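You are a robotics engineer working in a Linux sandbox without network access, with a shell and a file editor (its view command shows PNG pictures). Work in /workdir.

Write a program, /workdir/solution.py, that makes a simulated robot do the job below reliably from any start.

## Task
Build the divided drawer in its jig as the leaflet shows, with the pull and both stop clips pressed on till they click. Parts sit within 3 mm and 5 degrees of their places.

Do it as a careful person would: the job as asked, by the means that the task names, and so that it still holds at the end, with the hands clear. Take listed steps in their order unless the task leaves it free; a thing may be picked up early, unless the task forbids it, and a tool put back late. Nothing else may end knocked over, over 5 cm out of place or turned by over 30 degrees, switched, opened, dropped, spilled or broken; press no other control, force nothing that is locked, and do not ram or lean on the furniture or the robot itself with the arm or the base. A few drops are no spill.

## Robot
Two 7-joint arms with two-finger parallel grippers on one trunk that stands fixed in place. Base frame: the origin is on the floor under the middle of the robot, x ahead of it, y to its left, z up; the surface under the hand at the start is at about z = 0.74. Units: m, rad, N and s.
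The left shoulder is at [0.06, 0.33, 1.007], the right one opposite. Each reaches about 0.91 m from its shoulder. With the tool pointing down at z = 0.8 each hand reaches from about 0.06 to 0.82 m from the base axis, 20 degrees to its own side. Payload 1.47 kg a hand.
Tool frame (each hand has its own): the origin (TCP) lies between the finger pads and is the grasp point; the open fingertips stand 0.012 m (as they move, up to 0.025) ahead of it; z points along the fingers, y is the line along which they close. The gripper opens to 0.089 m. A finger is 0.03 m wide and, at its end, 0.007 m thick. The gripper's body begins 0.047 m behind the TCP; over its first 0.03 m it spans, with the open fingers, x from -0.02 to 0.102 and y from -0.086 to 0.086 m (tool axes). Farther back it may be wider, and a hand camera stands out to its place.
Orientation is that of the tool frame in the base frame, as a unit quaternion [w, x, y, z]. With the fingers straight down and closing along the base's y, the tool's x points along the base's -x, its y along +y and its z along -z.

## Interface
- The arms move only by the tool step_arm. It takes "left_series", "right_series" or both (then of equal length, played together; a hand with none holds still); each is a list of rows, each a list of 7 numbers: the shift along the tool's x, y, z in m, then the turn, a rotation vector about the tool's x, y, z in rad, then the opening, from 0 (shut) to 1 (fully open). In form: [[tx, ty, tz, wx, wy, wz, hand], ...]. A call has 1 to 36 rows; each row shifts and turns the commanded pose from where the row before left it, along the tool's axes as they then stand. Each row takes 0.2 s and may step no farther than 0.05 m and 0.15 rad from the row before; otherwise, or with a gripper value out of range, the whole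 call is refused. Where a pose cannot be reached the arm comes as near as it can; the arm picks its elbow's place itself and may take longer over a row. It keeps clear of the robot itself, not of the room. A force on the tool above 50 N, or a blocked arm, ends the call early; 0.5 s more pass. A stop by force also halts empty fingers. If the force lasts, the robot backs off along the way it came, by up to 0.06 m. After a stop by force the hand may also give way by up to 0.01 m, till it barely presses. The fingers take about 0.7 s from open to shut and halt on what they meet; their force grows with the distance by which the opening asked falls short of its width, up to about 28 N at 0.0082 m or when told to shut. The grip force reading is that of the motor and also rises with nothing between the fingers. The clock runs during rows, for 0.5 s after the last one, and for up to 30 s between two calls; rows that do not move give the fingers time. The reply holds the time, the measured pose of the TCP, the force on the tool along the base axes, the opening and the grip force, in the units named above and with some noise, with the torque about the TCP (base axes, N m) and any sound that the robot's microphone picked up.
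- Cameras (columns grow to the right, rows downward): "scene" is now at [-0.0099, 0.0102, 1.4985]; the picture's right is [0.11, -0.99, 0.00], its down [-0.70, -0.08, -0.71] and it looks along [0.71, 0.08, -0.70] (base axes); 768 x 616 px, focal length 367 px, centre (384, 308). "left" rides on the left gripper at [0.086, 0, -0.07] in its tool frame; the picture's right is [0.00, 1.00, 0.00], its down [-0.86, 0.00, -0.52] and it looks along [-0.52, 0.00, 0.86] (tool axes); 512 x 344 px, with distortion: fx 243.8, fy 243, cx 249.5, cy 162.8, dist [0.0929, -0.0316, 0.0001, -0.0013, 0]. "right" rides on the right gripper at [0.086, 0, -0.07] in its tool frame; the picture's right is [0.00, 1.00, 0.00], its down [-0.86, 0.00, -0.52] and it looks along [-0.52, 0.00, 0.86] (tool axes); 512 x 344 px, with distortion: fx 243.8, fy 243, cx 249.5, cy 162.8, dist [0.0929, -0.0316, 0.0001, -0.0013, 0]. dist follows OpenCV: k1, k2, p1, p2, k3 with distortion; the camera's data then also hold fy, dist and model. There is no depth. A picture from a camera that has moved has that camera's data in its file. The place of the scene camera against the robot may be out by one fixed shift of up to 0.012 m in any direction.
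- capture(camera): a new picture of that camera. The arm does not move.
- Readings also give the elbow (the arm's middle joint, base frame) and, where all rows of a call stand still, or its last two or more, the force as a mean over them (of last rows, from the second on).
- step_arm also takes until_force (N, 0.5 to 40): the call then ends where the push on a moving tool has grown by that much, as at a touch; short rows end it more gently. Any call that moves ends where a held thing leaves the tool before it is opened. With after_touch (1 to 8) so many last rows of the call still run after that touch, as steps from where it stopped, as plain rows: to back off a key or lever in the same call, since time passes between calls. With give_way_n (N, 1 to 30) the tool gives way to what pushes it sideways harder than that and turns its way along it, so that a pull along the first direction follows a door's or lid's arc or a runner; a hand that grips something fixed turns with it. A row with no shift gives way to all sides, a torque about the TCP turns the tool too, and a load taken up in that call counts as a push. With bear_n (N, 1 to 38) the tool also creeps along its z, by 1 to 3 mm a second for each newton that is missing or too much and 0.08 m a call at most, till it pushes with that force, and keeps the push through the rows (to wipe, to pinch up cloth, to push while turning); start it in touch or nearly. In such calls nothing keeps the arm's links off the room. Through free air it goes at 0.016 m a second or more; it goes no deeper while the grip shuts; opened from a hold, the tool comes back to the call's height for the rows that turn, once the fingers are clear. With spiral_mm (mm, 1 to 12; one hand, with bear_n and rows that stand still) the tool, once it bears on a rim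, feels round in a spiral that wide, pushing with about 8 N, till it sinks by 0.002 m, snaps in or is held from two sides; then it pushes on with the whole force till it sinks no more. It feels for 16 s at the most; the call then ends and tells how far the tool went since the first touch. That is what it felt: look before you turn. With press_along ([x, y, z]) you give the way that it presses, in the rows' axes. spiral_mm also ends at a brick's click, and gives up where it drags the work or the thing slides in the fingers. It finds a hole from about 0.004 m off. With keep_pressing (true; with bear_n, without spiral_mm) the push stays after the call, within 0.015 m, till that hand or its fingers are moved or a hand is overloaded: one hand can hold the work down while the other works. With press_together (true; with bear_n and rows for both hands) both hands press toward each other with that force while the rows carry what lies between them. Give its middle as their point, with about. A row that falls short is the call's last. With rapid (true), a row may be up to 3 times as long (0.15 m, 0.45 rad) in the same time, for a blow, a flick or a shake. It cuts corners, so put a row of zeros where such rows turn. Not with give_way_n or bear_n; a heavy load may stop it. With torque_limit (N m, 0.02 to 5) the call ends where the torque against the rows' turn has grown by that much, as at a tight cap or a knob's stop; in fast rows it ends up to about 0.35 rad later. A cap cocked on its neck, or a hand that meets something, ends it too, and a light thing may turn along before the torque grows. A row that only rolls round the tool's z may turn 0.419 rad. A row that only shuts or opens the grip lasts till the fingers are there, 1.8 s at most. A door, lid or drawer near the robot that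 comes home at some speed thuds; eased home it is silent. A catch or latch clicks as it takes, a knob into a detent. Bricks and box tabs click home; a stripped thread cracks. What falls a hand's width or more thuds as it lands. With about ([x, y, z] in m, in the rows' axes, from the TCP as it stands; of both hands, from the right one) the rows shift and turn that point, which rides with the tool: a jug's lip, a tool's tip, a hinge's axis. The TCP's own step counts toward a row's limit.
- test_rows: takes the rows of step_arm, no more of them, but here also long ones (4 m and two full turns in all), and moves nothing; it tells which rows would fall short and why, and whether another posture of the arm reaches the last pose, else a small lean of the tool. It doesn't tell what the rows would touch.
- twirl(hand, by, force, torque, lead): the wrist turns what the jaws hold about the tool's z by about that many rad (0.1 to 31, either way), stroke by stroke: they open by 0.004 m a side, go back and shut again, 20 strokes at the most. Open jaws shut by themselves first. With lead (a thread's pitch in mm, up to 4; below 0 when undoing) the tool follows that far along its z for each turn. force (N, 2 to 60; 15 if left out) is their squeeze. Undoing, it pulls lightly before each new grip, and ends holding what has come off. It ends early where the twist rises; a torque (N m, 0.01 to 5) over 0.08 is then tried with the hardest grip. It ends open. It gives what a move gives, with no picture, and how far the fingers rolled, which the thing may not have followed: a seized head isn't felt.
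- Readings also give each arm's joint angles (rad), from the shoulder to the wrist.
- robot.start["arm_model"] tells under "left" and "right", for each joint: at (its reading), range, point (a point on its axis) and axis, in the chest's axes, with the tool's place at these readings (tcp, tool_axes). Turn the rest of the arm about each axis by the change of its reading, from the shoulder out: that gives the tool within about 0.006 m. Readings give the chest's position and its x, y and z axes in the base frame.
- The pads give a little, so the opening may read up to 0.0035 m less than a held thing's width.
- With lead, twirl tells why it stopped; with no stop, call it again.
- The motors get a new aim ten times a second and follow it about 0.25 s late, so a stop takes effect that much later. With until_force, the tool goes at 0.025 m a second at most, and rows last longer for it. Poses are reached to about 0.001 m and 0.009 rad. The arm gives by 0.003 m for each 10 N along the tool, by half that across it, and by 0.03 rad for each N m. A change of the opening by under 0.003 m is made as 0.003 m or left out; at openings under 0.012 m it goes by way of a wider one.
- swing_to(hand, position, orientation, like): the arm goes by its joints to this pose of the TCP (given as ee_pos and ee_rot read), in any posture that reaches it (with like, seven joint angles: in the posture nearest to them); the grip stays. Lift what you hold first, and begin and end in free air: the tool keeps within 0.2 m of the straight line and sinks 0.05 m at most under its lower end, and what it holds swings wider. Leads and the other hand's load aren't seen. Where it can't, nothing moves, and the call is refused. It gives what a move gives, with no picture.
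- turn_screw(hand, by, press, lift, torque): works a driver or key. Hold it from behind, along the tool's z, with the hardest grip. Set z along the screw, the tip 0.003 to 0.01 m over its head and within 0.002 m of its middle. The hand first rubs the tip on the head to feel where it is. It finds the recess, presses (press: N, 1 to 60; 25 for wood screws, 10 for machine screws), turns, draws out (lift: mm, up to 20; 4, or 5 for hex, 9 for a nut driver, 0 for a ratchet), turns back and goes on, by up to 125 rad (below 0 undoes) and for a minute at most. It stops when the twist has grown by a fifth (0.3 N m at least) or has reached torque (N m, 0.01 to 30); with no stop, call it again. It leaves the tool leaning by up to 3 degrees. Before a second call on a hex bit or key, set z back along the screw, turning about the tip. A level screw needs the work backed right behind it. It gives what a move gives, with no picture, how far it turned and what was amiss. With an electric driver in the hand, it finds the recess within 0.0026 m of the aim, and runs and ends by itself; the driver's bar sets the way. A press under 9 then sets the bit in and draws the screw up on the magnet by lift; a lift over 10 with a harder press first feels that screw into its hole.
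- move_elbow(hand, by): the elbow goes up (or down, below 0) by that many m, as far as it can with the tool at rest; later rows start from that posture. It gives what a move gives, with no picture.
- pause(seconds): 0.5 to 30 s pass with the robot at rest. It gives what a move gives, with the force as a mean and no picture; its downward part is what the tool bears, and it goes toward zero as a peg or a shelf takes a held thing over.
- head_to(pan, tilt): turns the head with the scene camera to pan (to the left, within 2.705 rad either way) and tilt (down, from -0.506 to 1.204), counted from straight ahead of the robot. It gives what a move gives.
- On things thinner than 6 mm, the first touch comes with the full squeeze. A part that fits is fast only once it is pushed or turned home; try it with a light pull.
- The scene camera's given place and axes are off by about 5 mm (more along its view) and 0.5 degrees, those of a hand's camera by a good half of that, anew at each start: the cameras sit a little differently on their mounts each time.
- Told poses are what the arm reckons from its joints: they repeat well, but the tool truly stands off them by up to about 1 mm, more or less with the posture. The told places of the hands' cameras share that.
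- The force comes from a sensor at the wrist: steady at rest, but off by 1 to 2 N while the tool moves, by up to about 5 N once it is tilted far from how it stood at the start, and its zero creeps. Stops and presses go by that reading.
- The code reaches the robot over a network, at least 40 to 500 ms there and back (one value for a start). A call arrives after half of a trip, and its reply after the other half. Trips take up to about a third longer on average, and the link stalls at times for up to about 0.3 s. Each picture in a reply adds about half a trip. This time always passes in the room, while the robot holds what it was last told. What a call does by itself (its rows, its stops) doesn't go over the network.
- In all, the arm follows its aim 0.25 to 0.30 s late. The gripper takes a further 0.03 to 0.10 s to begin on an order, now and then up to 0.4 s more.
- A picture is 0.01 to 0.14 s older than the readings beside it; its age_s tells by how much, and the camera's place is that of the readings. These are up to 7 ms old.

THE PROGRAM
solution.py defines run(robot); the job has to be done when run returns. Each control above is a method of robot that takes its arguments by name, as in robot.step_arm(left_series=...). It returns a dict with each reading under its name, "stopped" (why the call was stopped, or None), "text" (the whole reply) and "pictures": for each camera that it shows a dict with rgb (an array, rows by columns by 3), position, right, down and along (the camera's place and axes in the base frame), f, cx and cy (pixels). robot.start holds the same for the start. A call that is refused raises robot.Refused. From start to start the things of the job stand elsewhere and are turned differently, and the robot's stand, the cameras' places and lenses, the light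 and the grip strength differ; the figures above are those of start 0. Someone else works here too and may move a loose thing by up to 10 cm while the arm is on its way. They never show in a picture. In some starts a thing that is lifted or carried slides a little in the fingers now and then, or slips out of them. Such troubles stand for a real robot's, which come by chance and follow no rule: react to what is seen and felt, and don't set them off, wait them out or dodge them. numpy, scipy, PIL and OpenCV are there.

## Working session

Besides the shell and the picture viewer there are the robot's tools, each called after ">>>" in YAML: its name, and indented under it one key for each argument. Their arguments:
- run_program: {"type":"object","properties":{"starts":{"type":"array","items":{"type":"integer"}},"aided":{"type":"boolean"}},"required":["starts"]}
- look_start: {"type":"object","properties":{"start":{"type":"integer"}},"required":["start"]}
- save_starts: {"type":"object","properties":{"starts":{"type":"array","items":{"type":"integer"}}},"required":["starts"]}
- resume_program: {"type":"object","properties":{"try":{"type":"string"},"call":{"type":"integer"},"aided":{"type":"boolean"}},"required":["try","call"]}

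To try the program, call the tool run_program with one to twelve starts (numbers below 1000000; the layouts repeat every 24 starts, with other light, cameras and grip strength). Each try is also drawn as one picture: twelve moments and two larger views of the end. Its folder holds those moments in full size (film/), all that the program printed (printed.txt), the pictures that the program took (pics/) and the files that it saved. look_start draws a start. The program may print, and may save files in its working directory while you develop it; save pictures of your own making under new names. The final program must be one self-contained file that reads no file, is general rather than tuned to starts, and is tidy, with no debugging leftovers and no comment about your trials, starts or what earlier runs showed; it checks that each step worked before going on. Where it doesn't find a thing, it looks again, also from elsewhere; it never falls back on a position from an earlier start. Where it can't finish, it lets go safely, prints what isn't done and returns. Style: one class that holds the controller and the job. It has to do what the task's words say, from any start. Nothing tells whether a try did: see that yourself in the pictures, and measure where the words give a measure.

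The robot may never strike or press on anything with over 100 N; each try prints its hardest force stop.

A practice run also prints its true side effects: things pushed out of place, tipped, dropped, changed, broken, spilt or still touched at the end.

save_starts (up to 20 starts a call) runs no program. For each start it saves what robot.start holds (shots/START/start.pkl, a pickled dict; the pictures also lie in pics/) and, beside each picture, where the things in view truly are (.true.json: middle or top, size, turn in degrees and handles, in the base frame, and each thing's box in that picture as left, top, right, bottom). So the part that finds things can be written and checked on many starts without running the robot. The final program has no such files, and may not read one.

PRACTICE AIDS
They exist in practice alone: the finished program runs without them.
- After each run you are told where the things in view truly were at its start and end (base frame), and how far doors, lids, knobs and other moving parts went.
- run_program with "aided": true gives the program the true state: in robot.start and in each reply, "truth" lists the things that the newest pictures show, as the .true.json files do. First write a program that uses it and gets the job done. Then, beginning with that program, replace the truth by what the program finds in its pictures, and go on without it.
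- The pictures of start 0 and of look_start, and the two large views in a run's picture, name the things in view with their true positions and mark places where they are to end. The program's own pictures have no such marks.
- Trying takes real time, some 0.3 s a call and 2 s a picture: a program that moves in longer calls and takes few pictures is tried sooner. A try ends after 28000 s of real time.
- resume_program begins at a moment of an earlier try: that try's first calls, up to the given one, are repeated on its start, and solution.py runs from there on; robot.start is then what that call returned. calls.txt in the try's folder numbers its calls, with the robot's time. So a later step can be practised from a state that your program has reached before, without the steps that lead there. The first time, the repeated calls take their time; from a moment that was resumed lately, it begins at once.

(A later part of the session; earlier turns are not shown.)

```bash
cd /workdir && cat src/m_job.py src/n_job.py
```

```text
    # ------------------------------------------------------------------ handling parts

    def approach(self, part, move):
        """Brings the hand to just above a part, looking twice. Returns False if it does not lie as the move was planned."""
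        hand, grasp, site = move.hand, move.grasp, move.start
        joints = self.access(hand, grasp, site)
        top = self.overhead(hand, self.backed_off(part.pose @ grasp.approach, site.rise), self.hand_skin(grasp.opening))
        roomy = self.is_clear(hand, joints, top, self.hand_skin(FULL_OPENING), self.things(), 0.008)
        self.travel(hand, top, joints, FULL_OPENING if roomy else grasp.opening)
        views = [self.see(hand)]
        self.look_at(part, views)
        change = inv(site.pose @ grasp.approach) @ part.pose @ grasp.approach
        change = max(norm(change[:3, 3]) / 0.002, norm(rotation_vector(change)) / 0.05)
        if change > 8 or change > 1 and self.access(hand, grasp, self.origin(part, part.pose, site.others)) is None:
            return False
        self.glide(hand, opening=grasp.opening)
        self.glide(hand, self.backed_off(part.pose @ grasp.approach, site.rise), rest=1)
        if grasp.opening:
            self.look_at(part, views + [self.see(hand)])
        return True

    def take(self, part, move):
        """Lifts a part that has just been grasped free."""
        hand = move.hand
        part.stood, part.clicked, low = part.pose, False, self.aim[hand]
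        if move.act == self.seat:
            self.note_held(part)
        alone = self.clearance(part.kind, shift(z=0.012) @ part.pose, move.start.others) > 0.01
        height = self.headroom(part) if alone and part.kind in PRESS_POINTS else move.start.rise
        if self.lift(hand, height, pace=0.008, until_force=15):
            self.glide(hand, low, pace=0.004)
            self.let_go(part, part.stood)
            self.forget(part)
            raise Setback(f"the {part.name} is stuck")

    def shove(self, part, move):
        """Slides a part along with the fingertips."""
        hand, behind = move.hand, part.pose @ move.grasp.pose
        if not self.glide(hand, behind, pace=0.004, until_force=4):
            self.glide(hand, shift(*move.way) @ behind, pace=0.004, until_force=6)
        way = (self.aim[hand] - behind)[:2, 3]
        part.pose = shift(*way) @ part.pose
        self.glide(hand, shift(*-unit(move.way) * 0.002) @ self.aim[hand])
        self.glide(hand, self.backed_off(self.aim[hand], move.start.rise), pace=0.008)
        self.forget(part)
        if norm(way) < 0.02:
            raise Setback(f"the {part.name} does not budge")

    def close_on(self, part, hand, grasp, pose, start):
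        """Feels its way in from a start to a grasp on a part at a pose, and shuts the fingers."""
        self.settle(hand, start)
        start, way = self.aim[hand], (pose @ grasp.approach - start)[:3, 3]
        blocked = self.glide(hand, shift(*way) @ start, pace=0.004, until_force=6)
        if not blocked:
            self.glide(hand, rest=1)
            miss = inv(self.tool(hand)) @ pose @ grasp.approach
            self.glide(hand, opening=0, rest=2)
        if blocked or not self.holds(hand, grasp):
            self.glide(hand, opening=grasp.opening, rest=1)
            self.glide(hand, start)
            if part.hand is None:
                self.forget(part)
            raise Setback(f"the grasp on the {part.name} failed")
        part.grip = shift(miss[0, 3], 0, miss[2, 3]) @ twist(rotation_vector(miss) * [0, 1, 0]) @ inv(grasp.pose)
        part.hand, part.grasp = hand, grasp

    def pass_over(self, part, move):
        """The other hand takes over a panel in the air, and stands it on the bench."""
        giver, taker, grasp = move.hand, other_hand(move.hand), move.second
        self.rise(giver)
        self.swing(giver, move.meeting @ inv(part.grip))
        self.glide(taker, opening=0.07)
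        self.swing(taker, move.meeting @ grasp.pose @ shift(z=-0.08))
        self.glide(taker, rest=1)
        views = [self.see(hand) for hand in HANDS]
        guess = self.locate(part, [self.tool(giver) @ part.grip], views, spread(6, 1, 6, 1, 8, 1), (), self.tool(giver), (8, 4, 2))[0]
        part.grip = inv(self.tool(giver)) @ guess.pose
        self.glide(taker, opening=grasp.opening + 0.008)
        self.close_on(part, taker, grasp, guess.pose, guess.pose @ grasp.pose @ shift(z=-0.045))
        self.glide(giver, opening=move.grasp.opening, rest=2)
        self.glide(giver, self.aim[giver] @ shift(z=-0.08))
        self.put_down(part, move)

    def bring(self, part, site):
        """Carries the held part to above a site: low, so that it has not far to fall, or else high over all things."""
        hand = part.hand
        self.park(other_hand(hand))
        poses = self.low_way(part, hand, part.grasp, self.aim[hand], self.joints(hand), site, 12)
        if poses is None:
            above = shift(z=site.rise + 0.015) @ site.pose @ inv(part.grip)
            self.travel(hand, self.overhead(hand, above, self.load(hand)), self.access(hand, part.grasp, site))
        elif self.follow(hand, poses, 0.02, rest=1):
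            raise Setback(f"the {hand} arm was stopped on its way")

    def let_go(self, part, rest):
        hand = part.hand
        self.glide(hand, opening=part.grasp.opening, rest=2)
        part.hand, part.pose = None, rest
        self.glide(hand, self.backed_off(self.aim[hand], 0.035), pace=0.01, rest=1)

    def put_down(self, part, move):
        """Sets the held part on the bench, feeling for it. Unless it simply stands there, it has to be looked at anew."""
        site = move.goal
        self.bring(part, site)
        height = min(self.headroom(part), 0.025)
        self.settle(part.hand, shift(z=height) @ site.pose @ inv(part.grip))
        part.tried.append(Record(hand=part.hand, tool=site.pose @ part.grasp.pose, taking=False))
        if not self.lift(part.hand, -height - 0.011, pace=0.0015, until_force=3):
            self.bare[norm(self.bare[:, :2] - self.middle(part, site.pose)[:2], axis=1) < 0.04, 2] = 0
            raise Setback(f"the {part.name} found nothing to stand on")
        self.let_go(part, site.pose if site.rest is None else site.rest)
        if max(tilt(site.pose), tilt(part.pose)) > 1:
            self.forget(part)

    def put_aside(self, part):
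        """Sets a held part down at a free place: upright if it can, else as it was taken up."""
        things, hand = self.things(), part.hand
        part.grasp = Record(**{**vars(part.grasp), "pose": inv(part.grip)})
        self.rise(hand)
        sites = (site for rest in RESTS[part.kind] for place in self.free_places(part, things)
                 if (self.resting(part.kind, place, 0, *rest) @ part.grasp.pose)[2, 2] < -0.35
                 for site in self.berths(part, place, things, [rest]) if self.access(hand, part.grasp, site) is not None)
        self.put_down(part, Record(goal=next(sites, None) or self.site(part, part.stood, things)))
        if part.pose is not None:
            self.forget(part)

    @staticmethod
    def hops(part, seat):
        """Small shifts of a seat at which to feel for the way in, the nearest first. A wall has more play lengthwise."""
        steps = sorted(itertools.product(range(-4, 5), repeat=2), key=lambda step: np.hypot(1.1 * step[0], step[1]))
        if part.kind in WALLS:
            steps = [(1.5 * along, across) for across, along in steps]
        return [shift(*turn("z", heading(seat))[:3, :2] @ step * MM) @ seat for step in steps]

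    def insert(self, part, seat):
        """Feels the held part into its seat and pushes it home. Returns how far it still seems to stand proud."""
        hand, grip = part.hand, part.grip
        self.glide(hand, shift(z=part.drop + (0.03 if part.kind in PANELS else 0.02)) @ seat @ inv(part.grip), rest=1)
        for count, hop in enumerate(self.hops(part, seat)[:45 if part.misfits else 25]):
            if count % 4 == 0 and part.edges:
                self.look_at_held(part)
            if norm(rotation_vector(grip @ inv(part.grip))) > 0.15:
                break
            tool = hop @ inv(part.grip)
            self.settle(hand, shift(z=part.drop + (0.008 if part.kind == "long divider" else 0.004)) @ tool)
            above = self.aim[hand]
            proud = self.push_home(part, hand, tool)
            if proud < (0.012 if part.drop > 0.03 else 0.0025):
                return proud
            self.glide(hand, above, pace=0.008)
        part.misfits += 1
        self.shake()
        raise Setback(f"the {part.name} did not go in")

    def push_home(self, part, hand, tool):
        def proud():
            return (self.tool(hand) - tool)[2, 3]
        if not self.lift(hand, part.drop - proud() - 0.009, pace=0.001, until_force=3) or proud() < part.drop - 0.003:
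            self.lift(hand, -proud() - 0.006, pace=0.001 if part.kind in PRESS_POINTS else 0.003, until_force=8)
        return proud()

    def press_on(self, part, hand, force):
        """Presses on a part with shut fingertips, up to a force or a click. Returns whether it is home."""
        top = np.array(PRESS_POINTS.get(part.kind, (0, 0, self.shapes[part.kind].size[2] / MM))) * MM
        for extra in range(0, 30, 5):
            tool = self.aim[hand] @ turn("y", extra)
            tip = [-0.0156 * np.clip(tool[2, 0] / 0.08, -1, 1), 0, self.fingertip(0)]
            tool[:3, 3] = carry(part.pose, top[None])[0] - tool[:3, :3] @ tip
            if min(self.slack(hand, tool), self.slack(hand, shift(z=0.014) @ tool)) > -0.002:
                break
        clicks = self.clicks
        self.glide(hand, shift(z=0.014) @ tool, opening=0, rest=2)
        self.settle(hand, shift(z=0.014) @ tool)
        above, unloaded = self.aim[hand], self.force(hand)
        self.lift(hand, -0.014, pace=0.002, until_force=4)
        for _ in range(12):
            if self.clicks > clicks or (self.force(hand) - unloaded)[2] > force or self.lift(hand, -0.003, pace=0.001):
                break
        home = self.clicks > clicks if part.kind in PRESS_POINTS else (self.tool(hand) - tool)[2, 3] < 0.002
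        self.glide(hand, above, pace=0.004)
        return home

    def set_upright(self, part, seat):
        """Nudges a wall that was set in aslant upright, with the back of the near finger as the fingers open."""
        hand, start = part.hand, self.aim[part.hand]
        self.glide(hand, opening=part.grasp.width + 0.004, rest=1)
        outward = -seat.rest[:3, 1]
        axis = np.cross(outward, [0, 0, 1])
        way = 0.037 * np.radians(seat.slant) + 0.012
        for extra in range(0, 16):
            end = twist(axis * np.radians(extra)) @ start
            end[:3, 3] = start[:3, 3] + outward * (way - 0.025 * np.radians(extra)) + [0, 0, 0.003]
            if min(self.slack(hand, end), self.slack(hand, shift(z=0.035) @ end)) > -0.003:
                break
        part.grasp.opening = part.grasp.width + 0.024
        self.glide(hand, opening=part.grasp.opening, rest=1)
        self.glide(hand, end, pace=0.002, until_force=4)

    def seat(self, part, move):
        """Puts the held part into the drawer, presses it home and sees that it sits there."""
        hand, seat, clicks = part.hand, move.goal, self.clicks
        self.bring(part, seat)
        home = self.insert(part, seat.pose) < 0.0025
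        if seat.slant:
            self.set_upright(part, seat)
        self.let_go(part, seat.rest)
        if part.kind in PRESS_POINTS:
            home = part.clicked = self.clicks > clicks or self.press_on(part, hand, 39)
        elif not home:
            home = self.press_on(part, hand, 8)
        self.rise(hand)
        self.glide(hand, opening=0.06, rest=2)
        part.done = home and self.is_seated(part, [self.register(self.see(hand))])
        if not part.done:
            self.forget(part)
            raise Setback(f"the {part.name} does not sit right")

    def make_move(self, part, move):
        """Carries out a move. A way of taking the part that fails is not tried again soon."""
        try:
            if not self.approach(part, move):
                return
            if not move.act:
                self.shove(part, move)
                return
            self.close_on(part, move.hand, move.grasp, part.pose, self.backed_off(part.pose @ move.grasp.approach, move.start.rise))
        except Setback:
            part.tried.append(Record(hand=move.hand, tool=move.start.pose @ move.grasp.approach, taking=True))
            raise
        self.take(part, move)
        move.act(part, move)

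    # ------------------------------------------------------------------ the job

    def survey(self):
        """Finds the jig, the leaflet, the bench's rim and all parts, and how the three cameras truly sit."""
        self.bench.pose = shift(z=BENCH + 0.06)
        for pan, down in ((-0.1, 0.85), (0.15, 0.95), (-0.4, 0.75), (0.4, 0.75)):
            self.now = self.robot.head_to(pan=pan, tilt=down)
            self.overview = self.glance()
            pose = self.spot_felt(self.overview)
            if pose is not None:
                break
        else:
            raise Setback("the jig is nowhere to be seen")
        self.jig, _, felt = (self.add_fixture(kind, pose) for kind in ("jig", "bottom", "felt"))
        leaflet = self.add_fixture("leaflet", self.spot_leaflet([self.overview]))
        self.map_bench(self.overview)
        felts, fingers, racks = {}, {hand: [] for hand in HANDS}, {}
        for hand, side in zip(HANDS, (1, -1)):
            felts[hand] = self.inspect(self.middle(felt), 0.25, 2, [hand])
            for opening in (0.05, 0.02):
                self.glide(hand, opening=opening, rest=2)
                fingers[hand].append(self.see(hand))
            self.calibrate(felts[hand] + fingers[hand])
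            racks[hand] = self.inspect((pose @ shift(0, 0.3 * side, 0.06))[:3, 3], 0.24, 3, [hand])
        self.bench.pose = shift(z=BENCH)
        self.measure_felt(felts["left"] + felts["right"])
        self.spot_panels(racks)
        views = {hand: felts[hand] + racks[hand] for hand in HANDS}
        self.recalibrate(fingers, views)
        views = views["left"] + views["right"]
        self.measure_felt(views)
        self.correct_head(self.overview)
        self.map_bench(self.overview)
        leaflet.pose = self.spot_leaflet([self.overview], leaflet.pose)
        for part in self.parts:
            if part.pose is None:
                part.seen = self.jig.pose
                self.find(part, self.overview, [] if part.kind == "pull" else views)
        for first, second in itertools.combinations(self.parts, 2):
            if (first.kind, first.colour) == (second.kind, second.colour) and (
                    (first.pose - second.pose)[:3, 3] @ (pose @ (first.place - second.place))[:3, 3] < 0):
                first.pose, second.pose = second.pose, first.pose
        self.noted(self.overview)

    def move_ahead(self):
        """A loose part that the growing drawer would put out of reach, and a move that shifts it beforehand."""
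        for part in self.parts:
            if part.kind not in PANELS and not part.done and part.planned is not part.pose:
                part.planned, later = part.pose, self.things_before(part)
                move = not self.next_move(part, later) and (self.next_move(part, self.things(), later) or self.shoving_move(part))
                if move:
                    return part, move
        return None

    def choose(self):
        """The part to move next, and its move. What hinders the next one in turn, where it lies or belongs, goes aside."""
        part = next(part for part in self.parts if not part.done)
        ahead = part.kind in PANELS and self.move_ahead()
        if ahead:
            return ahead
        move = self.next_move(part, self.things())
        if not move or sum(tried.taking for tried in part.tried) > 1:
            for other in self.parts:
                if not (other.done or other is part) and any(self.clearance(part.kind, pose, [other]) < 0.025
                                                             for pose in (part.pose, self.jig.pose @ part.place)):
                    aside = self.next_move(other, self.things(), self.things_before(other))
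                    if aside:
                        return other, aside
        return part, move or self.shoving_move(part)

    def advance(self):
        """Makes the next move, after a look over the bench."""
        for part in self.parts:
            if part.hand:
                self.put_aside(part)
        self.review()
        if any(part.shaken and part.done for part in self.parts):
            self.check_drawer()
        part = next(part for part in self.parts if not part.done)
        if part.shaken:
            self.remeasure(part)
        if (part.clicked or part.kind not in PRESS_POINTS) and self.misplacement(part, part.pose) < (
                0.7 if part.kind == "bin" else 1.2):
            part.pose, part.done = self.jig.pose @ part.place, True
            return
        part, move = self.choose()
        if not move:
            part.tried = []
            self.forget(part)
            raise Setback(f"no hand gets at the {part.name}")
        self.make_move(part, move)

    def check_drawer(self):
        """Looks at the drawer from all sides. What does not sit right is to be done again."""
        middle = self.jig.pose[:3, 3] + [0, 0, 0.06]
        views = [self.register(view) for hand in HANDS for view in self.inspect(middle, 0.22, 2, [hand])]
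        for part in (part for part in self.parts if part.done):
            part.shaken = False
            if views and not self.is_seated(part, views):
                self.question(part, self.glance())

    def build(self):
        """Does the whole job. It gives up where the same trouble keeps coming back."""
        self.survey()
        troubles = {}
        for _ in range(90):
            try:
                self.advance()
                if all(part.done for part in self.parts):
                    self.check_drawer()
            except (Setback, self.robot.Refused) as setback:
                troubles[str(setback)] = troubles.get(str(setback), 0) + 1
                if troubles[str(setback)] > 4:
                    raise Setback(setback) from setback
            if all(part.done for part in self.parts):
                return
        raise Setback("it took too many moves")

    def stand_clear(self):
        """Sets down what the hands still hold, and draws them back."""
        for hand in HANDS:
            with suppress(Setback, self.robot.Refused):
                if self.held(hand):
                    self.put_aside(self.held(hand))
            with suppress(Setback, self.robot.Refused):
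                if self.held(hand):
                    self.lift(hand, -0.3, pace=0.004, until_force=3)
                    self.let_go(self.held(hand), None)
                self.park(hand)


def run(robot):
    builder = DrawerBuilder(robot)
    try:
        builder.build()
    except Exception as trouble:
        missing = ", ".join(part.name for part in builder.parts if not part.done)
        print(f"Not finished, because {trouble}. Not fitted: {missing}.")
    else:
        print("The drawer is built.")
    builder.stand_clear()
```

```bash
cd /workdir; for s in 216 217 218 219 5011 5006; do echo == $s; cat runs/026_start$s/printed.txt | head -20; done; cat dev/watch.py
```

```text
== 216
built
== 217
built
== 218
built
== 219
built
== 5011
built
== 5006
built
import sys; sys.path.insert(0,'/workdir/dev')
from harness import *
import plan_test as PT
NAME={'front':'drawer front','back':'drawer back','side':'drawer side','short divider':'short divider','long divider':'long divider','bin':'drawer bin','pull':'edge pull','clip':'stop clip'}
def r1(x): return np.round(x,1)
class Watch(DrawerBuilder):
    """only logs; the truth never reaches the logic"""
    def see(s,c):
        f=sys._getframe(1); names=[]
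        while f and len(names)<3:
            if f.f_code.co_filename.endswith('whole.py') and not f.f_code.co_name.startswith('<'): names.append(f.f_code.co_name+(':'+f.f_locals['part'].name if hasattr(f.f_locals.get('part'),'name') else ''))
            f=f.f_back
        s.robot.tag=' < '.join(names); v=super().see(c); p=s.robot.pics[-1]; v.index=len(s.robot.pics)-1
        p['world']=[(t.name,t.kind,t.pose,t.hand,getattr(t,'grip',None)) for t in s.fixtures+s.parts]; p['mounts']=dict(s.mounts); p['extra']={t.name:(t.seen,t.stood,t.done) for t in s.parts}
        for t in p['truth'] or (): s.known=[u for u in getattr(s,'known',[]) if not(u['name']==t['name'] and norm(np.subtract(u['centre'],t['centre']))<.02)]+[t]
        return v
    def err(s,part,pose,fresh=True):
        if pose is None: return 'no pose'
        c=s.middle(part,pose); L=[t for t in (s.robot.truth if fresh else getattr(s,'known',[])) or () if t['name']==NAME[part.kind]]
        o='at %s yaw %.1f tilt %.1f'%(np.round(c*1e3),heading(pose),tilt(pose))
        if not L: return o+' (no truth)'
        t=min(L,key=lambda t:norm(t['centre']-c))
        return o+' | truth-est %s yaw %s tilt %s'%(r1((t['centre']-c)*1e3),t['yaw'],t['tilt'])
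    def likeness(s,*a):
        r=super().likeness(*a); s.last=r; return r
    def survey(s):
        super().survey(); log('SURVEY jig',r1(s.jig.pose[:3,3]*1e3),r1(heading(s.jig.pose)),'t%.0f'%s.now['time'])
        for p in s.parts: log('  S',p.name,s.err(p,p.pose,False))
    def recalibrate(s,*a):
        old=dict(s.mounts); super().recalibrate(*a)
        for h in HANDS: log('CALIB',h,*[(r1(M[:3,3]*1e3),r1(np.degrees(rotation_vector(M)))) for M in(old[h],s.mounts[h])])
    def spot_leaflet(s,*a):
        r=super().spot_leaflet(*a); log('LEAFLET',r if r is None else (r1(r[:3,3]*1e3),r1(heading(r)))); return r
    def identify(s,part,place,views):
        t0=time.process_time(); g=super().identify(part,place,views); log('IDENT',part.name,'from',np.round(place*1e3),'pics',[v.index for v in views],'score %.2f'%g.score,s.err(part,g.pose),'cpu %.0f'%(time.process_time()-t0)); return g
    def look_at(s,part,views):
        old=part.pose
        try: super().look_at(part,views)
        finally: log('LOOK',part.name,len(views),'score %.2f'%s.last[0],'moved',r1((s.middle(part,part.pose if part.pose is not None else part.seen)-s.middle(part,old))*1e3),s.err(part,part.pose))
    def look_at_held(s,part):
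        old=part.grip; super().look_at_held(part); d=part.grip@inv(old)
        log('HELD',part.name,'slide',r1(d[:3,3]*1e3),r1(np.degrees(rotation_vector(d))),s.err(part,s.tool(part.hand)@part.grip))
    def is_seated(s,part,views):
        r=super().is_seated(part,views); log('SEATED' if r else 'FAIL NOT SEATED',part.name,'score %.2f'%s.guess.score,'mis %.2f'%s.misplacement(part,s.guess.pose),s.err(part,s.jig.pose@part.place),'t%.0f'%s.now['time']); return r
    def remeasure(s,part):
        old=part.pose; super().remeasure(part); log('REMEASURE',part.name,'score %.2f'%s.guess.score,'moved',r1((part.pose-old)[:3,3]*1e3),s.err(part,part.pose))
    def locate(s,*a,**k):
        r=super().locate(*a,**k); s.guess=r[0] if r else None; return r
    def forget(s,part): log('FORGET',part.name,'by',sys._getframe(1).f_code.co_name); super().forget(part)
    def make_move(s,part,move):
        log('MOVE',part.name,PT.describe(s,part,move)); super().make_move(part,move)
    def advance(s):
        try: super().advance()
        except (Setback,s.robot.Refused) as e: log('SETBACK',e); raise
def run(robot,cls=Watch):
    R=Spy(robot); b=cls(R)
    try:
        try: b.build(); log('BUILT t%.0f'%b.now['time']); print('built')
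        except (Setback,robot.Refused) as e: log('FAIL gave up',e); print('gave up',e)
        b.stand_clear()
    except Exception: log(traceback.format_exc()); print('ERR',traceback.format_exc()[-300:])
    R.save()
```

```bash
cd /workdir && for s in 216 217 218 219 5011 5006; do echo == $s; grep -E "SURVEY|SETBACK|FAIL|CALIB" runs/026_start$s/log.txt | cut -c1-220; grep -E "SEATED.*bin" runs/026_start$s/log.txt | head -3 | cut -c1-200; done
```

```text
== 216
CALIB left (array([0.1, 0. , 2.8]), array([ 0.1,  0.1, -0.2])) (array([0.8, 0. , 2. ]), array([ 0.3, -0. , -0.2]))
CALIB right (array([ 2.6, -2.6,  0.2]), array([0.1, 0.1, 0.2])) (array([ 2.5, -2.2, -0.4]), array([0.3, 0.1, 0.2]))
SURVEY jig [609.8  79.  740. ] -0.2 t264
SETBACK the far long divider did not go in
SETBACK the green bin slipped out of the fingers
SETBACK the yellow bin is not where it was
SEATED green bin score 2.38 mis 0.61 at [672. 167. 776.] yaw 89.8 tilt 0.0 | truth-est [ 1.8 -0.5  0.3] yaw 90.0 tilt 0 t1152
SEATED yellow bin score 2.00 mis 0.35 at [672.  79. 776.] yaw 89.8 tilt 0.0 | truth-est [2.  0.2 0.3] yaw -90.0 tilt 0 t1260
SEATED blue bin score 2.02 mis 0.38 at [672.  -9. 776.] yaw 89.8 tilt 0.0 | truth-est [2.3 0.9 0.3] yaw 90.0 tilt 0 t1358
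== 217
CALIB left (array([ 2.7, -0.4,  4.4]), array([-0. ,  0.1,  0.2])) (array([ 2.9, -0.6,  3.5]), array([0.1, 0.1, 0.2]))
CALIB right (array([1.1, 2. , 4.9]), array([0. , 0.1, 0.3])) (array([1.4, 2.3, 3.8]), array([0.2, 0.1, 0.4]))
SURVEY jig [409.8 -20.4 740. ] -0.0 t284
SETBACK the green bin is not where it was
SEATED green bin score 1.78 mis 0.69 at [472.  67. 776.] yaw 90.0 tilt 0.0 | truth-est [2.  2.7 0.3] yaw 90.0 tilt 0 t862
SEATED yellow bin score 1.88 mis 0.37 at [472. -20. 776.] yaw 90.0 tilt 0.0 | truth-est [2.  0.4 0.3] yaw 90.0 tilt 0 t927
SEATED blue bin score 1.70 mis 0.51 at [ 472. -108.  776.] yaw 90.0 tilt 0.0 | truth-est [2.  1.1 0.3] yaw 90.0 tilt 0 t987
== 218
CALIB left (array([ 1.7, -2.3,  3.8]), array([0.1, 0. , 0.2])) (array([ 1.3, -1.5,  3.1]), array([ 0.4, -0. ,  0.2]))
CALIB right (array([ 2.4, -1.9,  1.9]), array([ 0.1, -0. , -0.3])) (array([ 2.7, -1.6,  1.2]), array([ 0.2, -0.1, -0.4]))
SURVEY jig [660.7 -21.4 740. ] -0.1 t305
SEATED green bin score 2.15 mis 0.57 at [723.  66. 776.] yaw 89.9 tilt 0.0 | truth-est [0.9 0.9 0.3] yaw -90.0 tilt 0 t907
SEATED yellow bin score 2.38 mis 0.57 at [723. -22. 776.] yaw 89.9 tilt 0.0 | truth-est [1.1 0.6 0.3] yaw -90.0 tilt 0 t965
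SEATED blue bin score 3.03 mis 0.08 at [ 723. -109.  776.] yaw 89.9 tilt 0.0 | truth-est [0.3 1.3 0.3] yaw 90.0 tilt 0 t1025
== 219
CALIB left (array([-0.7, -2.4, -0. ]), array([-0. ,  0.1, -0.1])) (array([ 0.1, -2.9, -0.4]), array([ 0.1, -0. , -0.1]))
CALIB right (array([-0.5,  1.1,  6.1]), array([-0.1,  0. ,  0. ])) (array([-0.7,  1.5,  4.9]), array([ 0. ,  0.1, -0. ]))
SURVEY jig [459.   30.3 740. ] -0.0 t257
SEATED green bin score 1.81 mis 0.68 at [521. 118. 776.] yaw 90.0 tilt 0.0 | truth-est [2.8 1.  0.3] yaw 90.0 tilt 0 t751
SEATED yellow bin score 1.84 mis 0.54 at [521.  30. 776.] yaw 90.0 tilt 0.0 | truth-est [1.8 0.7 0.3] yaw 90.0 tilt 0 t805
SEATED blue bin score 1.89 mis 0.61 at [521. -57. 776.] yaw 90.0 tilt 0.0 | truth-est [2.8 0.4 0.3] yaw 90.0 tilt 0 t856
== 5011
CALIB left (array([-2.9,  2.1,  0.2]), array([ 0.1, -0.1, -0. ])) (array([-2.6,  2.2, -0.1]), array([ 0.1, -0.1, -0.1]))
CALIB right (array([-0.1, -0.6, -3.3]), array([ 0. , -0.1,  0. ])) (array([ 0.4, -0.4, -4. ]), array([ 0.1, -0.1,  0.1]))
SURVEY jig [711.1 -19.3 740. ] -0.0 t264
FAIL NOT SEATED pull score 1.32 mis 1.61 at [604. -19. 808.] yaw -90.0 tilt 0.0 | truth-est [-0.3 -0.8 -0. ] yaw -90.0 tilt 0 t1531
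SEATED green bin score 2.30 mis 0.36 at [773.  68. 776.] yaw 90.0 tilt 0.0 | truth-est [ 0.7 -0.4  0.3] yaw 90.0 tilt 0 t849
SEATED yellow bin score 1.97 mis 0.59 at [773. -19. 776.] yaw 90.0 tilt 0.0 | truth-est [0.7 1.3 0.3] yaw 90.0 tilt 0 t904
SEATED blue bin score 2.03 mis 0.45 at [ 773. -107.  776.] yaw 90.0 tilt 0.0 | truth-est [0.8 1.  0.3] yaw -90.0 tilt 0 t998
== 5006
CALIB left (array([ 2.5, -1.4,  3.5]), array([ 0. ,  0.1, -0.3])) (array([ 2.8, -0.8,  3. ]), array([ 0.1, -0.1, -0.2]))
CALIB right (array([ 1. ,  1.6, -2.1]), array([-0. , -0.1,  0.1])) (array([ 0.7,  1.8, -2.2]), array([-0. , -0.1,  0.1]))
SURVEY jig [460.8  30.2 740. ] 0.1 t303
SETBACK the back slipped out of the fingers
SETBACK the back did not go in
SETBACK the front slipped out of the fingers
SETBACK the left short divider slipped out of the fingers
SEATED green bin score 2.71 mis 0.31 at [523. 118. 776.] yaw 90.1 tilt 0.0 | truth-est [ 0.2 -0.   0.3] yaw 90.0 tilt 0 t1619
SEATED yellow bin score 1.85 mis 0.38 at [523.  30. 776.] yaw 90.1 tilt 0.0 | truth-est [ 1.  -0.3  0.3] yaw -90.0 tilt 0 t1685
SEATED blue bin score 2.41 mis 0.64 at [523. -57. 776.] yaw 90.1 tilt 0.0 | truth-est [0.8 0.4 0.3] yaw 90.0 tilt 0 t1751
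```

```bash
cd /workdir && awk '/MOVE green bin/,/SEATED blue bin/' runs/026_start219/log.txt | cut -c1-230 | grep -v "^ *#\?[0-9]* *step_arm" | head -70; cat dev/harness.py | head -60
```

```text
MOVE green bin R0
343 swing r 0 t702 [ 528.9 -391.9  870.4] F [-0.2 -0.4  0.2] w60.1 
344 step_ r 2 t704 [ 528.8 -392.1  870.3] F [-0.2 -0.4  0. ] w88.9 
345 pic 82 right approach:green bin < make_move:green bin < advance:green bin rss502 23:01:18
LOOK green bin 1 score 2.45 moved [-0.6  1.4  0. ] at [ 528. -390.  762.] yaw -137.5 tilt 0.0 | truth-est [ 2.1 -1.5 -0. ] yaw 43.0 tilt 0
346 step_ r 1 t705 [ 528.8 -392.1  870.3] F [-0.2 -0.4 -0. ] w17.7 
347 step_ r 5 t707 [ 527.5 -390.3  817.6] F [-0.3 -0.3  0.1] w17.7 
348 pic 83 right approach:green bin < make_move:green bin < advance:green bin rss502 23:01:23
LOOK green bin 2 score 2.14 moved [ 0.  -0.1 -0. ] at [ 528. -391.  762.] yaw -137.5 tilt 0.0 | truth-est [ 2.1 -1.4 -0. ] yaw 43.0 tilt 0
349 step_ r 3 t708 [ 527.5 -390.4  817.8] F [-0.3 -0.4  0. ] w17.7 
350 step_ r 9 t711 [ 527.7 -390.4  782.4] F [-0.3 -0.3  0. ] w17.7 {'until_force': 6} T [ 5. -5.  2.]
351 step_ r 2 t712 [ 527.8 -390.4  782.8] F [-0.3 -0.4  0. ] w17.7 
352 step_ r 3 t713 [ 527.8 -390.4  782.8] F [-0.2 -0.4  0.1] w3.9 
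353 pic 84 right note_held:green bin < take:green bin < make_move:green bin rss502 23:01:29
354 step_ r 5 t716 [ 527.6 -390.4  817.9] F [-0.3 -0.4 -0.6] w3.9 {'until_force': 15} T [ 7. -5.  1.]
355 step_ r 36 t724 [ 618.9 -132.9  819.1] F [ 0.1 -0.5 -0.6] w3.9 
356 step_ r 35 t732 [520.  118.9 878.3] F [-0.2 -0.4 -0.3] w3.9 
357 step_ r 2 t733 [520.5 118.6 877.5] F [-0.2 -0.4 -0.4] w3.9 
358 pic 85 right look_at_held:green bin < insert:green bin < seat:green bin rss502 23:01:55
HELD green bin slide [0. 0. 0.] [-0. -0. -0.] at [521. 119. 857.] yaw -90.2 tilt 0.3 | truth-est [2.3 0.3 0.3] yaw 90.0 tilt 0
359 step_ r 4 t736 [521.1 119.1 862. ] F [-0.2 -0.3 -0.5] w3.9 
360 step_ r 3 t737 [520.7 118.1 862. ] F [-0.2 -0.5 -0.5] w3.9 
361 step_ r 14 t740 [520.4 118.  848.9] F [-0.2 -0.4 -0.5] w3.9 {'until_force': 3} T [ 7. -5.  1.]
362 step_ r 20 t745 [521.9 119.1 796.2] F [-1.7 -2.1  7.6] w3.9 {'until_force': 8} T [-4. 12.  4.]
363 step_ r 3 t747 [521.8 119.  796.3] F [-0.2 -0.3 -0.2] w17.9 
364 step_ r 5 t748 [521.  118.1 826.1] F [-0.1 -0.2 -0.3] w17.9 
365 step_ r 3 t750 [520.7 118.  870.9] F [-0.2 -0.3 -0.4] w17.9 
366 step_ r 3 t751 [520.9 118.1 871.2] F [-0.  -0.3 -0.3] w60.3 
367 pic 86 right seat:green bin < make_move:green bin < advance:green bin rss502 23:02:18
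SEATED green bin score 1.81 mis 0.68 at [521. 118. 776.] yaw 90.0 tilt 0.0 | truth-est [2.8 1.  0.3] yaw 90.0 tilt 0 t751
368 swing r 0 t753 [ 585.8 -233.7  993.5] F [-0.3 -0.4  0.2] w60.3 
369 swing r 0 t755 [ 423.1 -491.2 1056.3] F [ 0.  -0.5 -0.4] w60.3 
370 swing r 0 t756 [ 200.9 -549.1 1052.4] F [ 0.  -0.1  0. ] w60.3 
371 pic 87 scene glance < review < advance:right clip rss502 23:02:24
MOVE yellow bin R0
372 swing r 0 t760 [ 721.7 -402.8  870.7] F [0.1 0.  0.1] w60.3 
373 step_ r 2 t762 [ 721.4 -403.7  870.4] F [-0.2 -0.3 -0.1] w88.4 
374 pic 88 right approach:yellow bin < make_move:yellow bin < advance:yellow bin rss502 23:02:30
LOOK yellow bin 1 score 2.24 moved [-1.4  1.4 -0. ] at [ 719. -403.  762.] yaw -120.7 tilt 0.0 | truth-est [ 1.8 -1.1 -0. ] yaw 59.0 tilt 0
375 step_ r 1 t764 [ 720.9 -403.6  870.2] F [-0.2 -0.5 -0.2] w18.5 
376 step_ r 5 t766 [ 719.2 -402.4  817.5] F [-0.2 -0.5 -0.3] w18.5 
377 pic 89 right approach:yellow bin < make_move:yellow bin < advance:yellow bin rss502 23:02:33
LOOK yellow bin 2 score 1.77 moved [ 0.1 -0.  -0. ] at [ 719. -403.  762.] yaw -120.7 tilt 0.0 | truth-est [ 1.7 -1.  -0. ] yaw 59.0 tilt 0
378 step_ r 3 t767 [ 719.3 -402.4  817.8] F [-0.1 -0.4 -0.3] w18.5 
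379 step_ r 3 t768 [ 719.2 -403.4  817.9] F [-0.1 -0.4 -0.2] w18.5 
380 step_ r 9 t771 [ 719.3 -403.5  782.5] F [-0.1 -0.2  0.3] w18.5 {'until_force': 6} T [ 3. -4.  2.]
381 step_ r 2 t772 [ 719.4 -403.5  782.6] F [-0.3 -0.5 -0.2] w18.5 
382 step_ r 3 t773 [ 719.4 -403.6  782.6] F [-0.3 -0.5 -0.2] w3.9 
383 pic 90 right note_held:yellow bin < take:yellow bin < make_move:yellow bin rss502 23:02:40
384 step_ r 5 t776 [ 719.5 -403.5  817.6] F [ 0.  -0.6 -0.7] w3.9 {'until_force': 15} T [ 9. -2.  3.]
385 step_ r 36 t784 [613.   30.4 877.2] F [-0.1 -0.9 -0.8] w3.9 
386 step_ r 7 t786 [521.8  30.5 877.9] F [ 0.  -0.5 -0.7] w3.9 
387 step_ r 2 t787 [522.   30.4 876.7] F [-0.2 -0.7 -0.7] w3.9 
388 pic 91 right look_at_held:yellow bin < insert:yellow bin < seat:yellow bin rss502 23:02:59
HELD yellow bin slide [ 0. -0.  6.] [0.  0.5 0. ] at [522.  30. 850.] yaw -90.2 tilt 0.5 | truth-est [ 1.2 -0.3 -0.1] yaw 90.0 tilt 1
389 step_ r 3 t790 [521.2  29.9 866.6] F [-0.2 -0.7 -0.8] w3.9 
390 step_ r 3 t791 [521.5  30.2 867.8] F [-0.2 -0.7 -0.8] w3.9 
391 step_ r 14 t795 [521.6  30.  854.5] F [-0.1 -0.6 -0.9] w3.9 {'until_force': 3} T [ 8. -3.  2.]
392 step_ r 20 t800 [521.8  30.8 803.3] F [-0.1 -0.9 -0.2] w3.9 {'until_force': 8} STOP:touch T [11.  0.  1.]
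393 step_ r 3 t801 [521.6  30.  803.4] F [ 0.  -0.8 -0.4] w17.9 
394 step_ r 5 t802 [521.1  30.2 838.2] F [ 0.1 -0.7 -0.6] w17.9 
395 step_ r 3 t804 [521.3  30.  870.1] F [ 0.  -0.7 -1.1] w17.9 
396 step_ r 3 t805 [521.6  30.4 869.6] F [-0.1 -0.6 -0.5] w60.1 
397 pic 92 right seat:yellow bin < make_move:yellow bin < advance:yellow bin rss502 23:03:22
SEATED yellow bin score 1.84 mis 0.54 at [521.  30. 776.] yaw 90.0 tilt 0.0 | truth-est [1.8 0.7 0.3] yaw 90.0 tilt 0 t805
398 swing r 0 t807 [ 549.5 -280.5  976.8] F [ 0.1 -0.7 -0.4] w60.1 
399 swing r 0 t809 [ 397.5 -497.1 1038.9] F [-0.1 -0.7 -0.5] w60.1 
400 swing r 0 t810 [ 200.2 -549.5 1052.2] F [-0.1 -0.8 -0.5] w60.1 
401 pic 93 scene glance < review < advance:right clip rss502 23:03:28
MOVE blue bin R0
"""dev only: logs every call, keeps pictures, subclasses the builder"""
import resource,sys,pickle,time,traceback,glob,os; sys.path.insert(0,'/workdir/dev')
import numpy as np, build, cv2
from scipy.optimize import least_squares
G=build.load(); globals().update({k:v for k,v in G.items() if not k.startswith('__')})
np.set_printoptions(precision=1,suppress=True,linewidth=200)
LOG=open('log.txt','a') if not os.getcwd().startswith('/workdir') or 'runs' in os.getcwd() else sys.stdout
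def log(*a): print(*a,file=LOG,flush=True)
class Spy:
    def __init__(s,robot):
        s.r=robot; s.Refused=robot.Refused; s.start=dict(robot.start); s.pics=[]; s.now=robot.start; s.truth=robot.start.get('truth'); s.n=0; s.tag=''; s.cap=1900
    def __getattr__(s,name):
        def call(**kw):
            s.n+=1
            if s.n>s.cap: raise RuntimeError('call cap')
            try: r=getattr(s.r,name)(**kw)
            except s.Refused as e: log(s.n,name,'REFUSED',e,np.round(np.multiply(kw.get('position',0),1e3)),np.round(kw.get('like',0),2).tolist()); raise
            if r.get('pictures') and r.get('truth') is not None: s.truth=r['truth']
            if name=='capture':
                c=kw['camera']; p=dict(r['pictures'][c]); del p['rgb']; p.update(cam=c,tag=s.tag,n=s.n,truth=r.get('truth'),now={k:v for k,v in s.now.items() if k not in('pictures','text','truth','arm_model')})
                s.pics.append(p); log(s.n,'pic',len(s.pics)-1,c,s.tag,'rss%d'%(resource.getrusage(0).ru_maxrss/1e3),time.strftime('%H:%M:%S'))
                if len(s.pics)%20==0: s.save()
            else:
                s.now=r; h=kw.get('hand') or ('left' if 'left_series' in kw else 'right')
                extra=[('STOP:touch' if 'as much as was asked' in l else l) for l in r['text'].split('\n') if l and not l.startswith(('left_','right_','time','chest','head','left joints','right joints'))]
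                o={k:v for k,v in kw.items() if k not in('hand','left_series','right_series','position','orientation','like')}
                log(s.n,name[:5],h[0],len(kw.get(h+'_series',())),'t%.0f'%r['time'],np.array(r[h+'_ee_pos'])*1e3,'F',np.array(r.get(h+'_mean force',r[h+'_ft_force'])),'w%.1f'%(r[h+'_grip_width']*1e3),o or '',*extra,*(['T',np.round(np.array(r[h+'_ft_torque'])*100)] if 'until_force' in kw else []))
            return r
        return call
    def save(s): pickle.dump(dict(pics=s.pics,start={k:v for k,v in s.start.items() if k!='pictures'}),open('pics.pkl','wb'))
```

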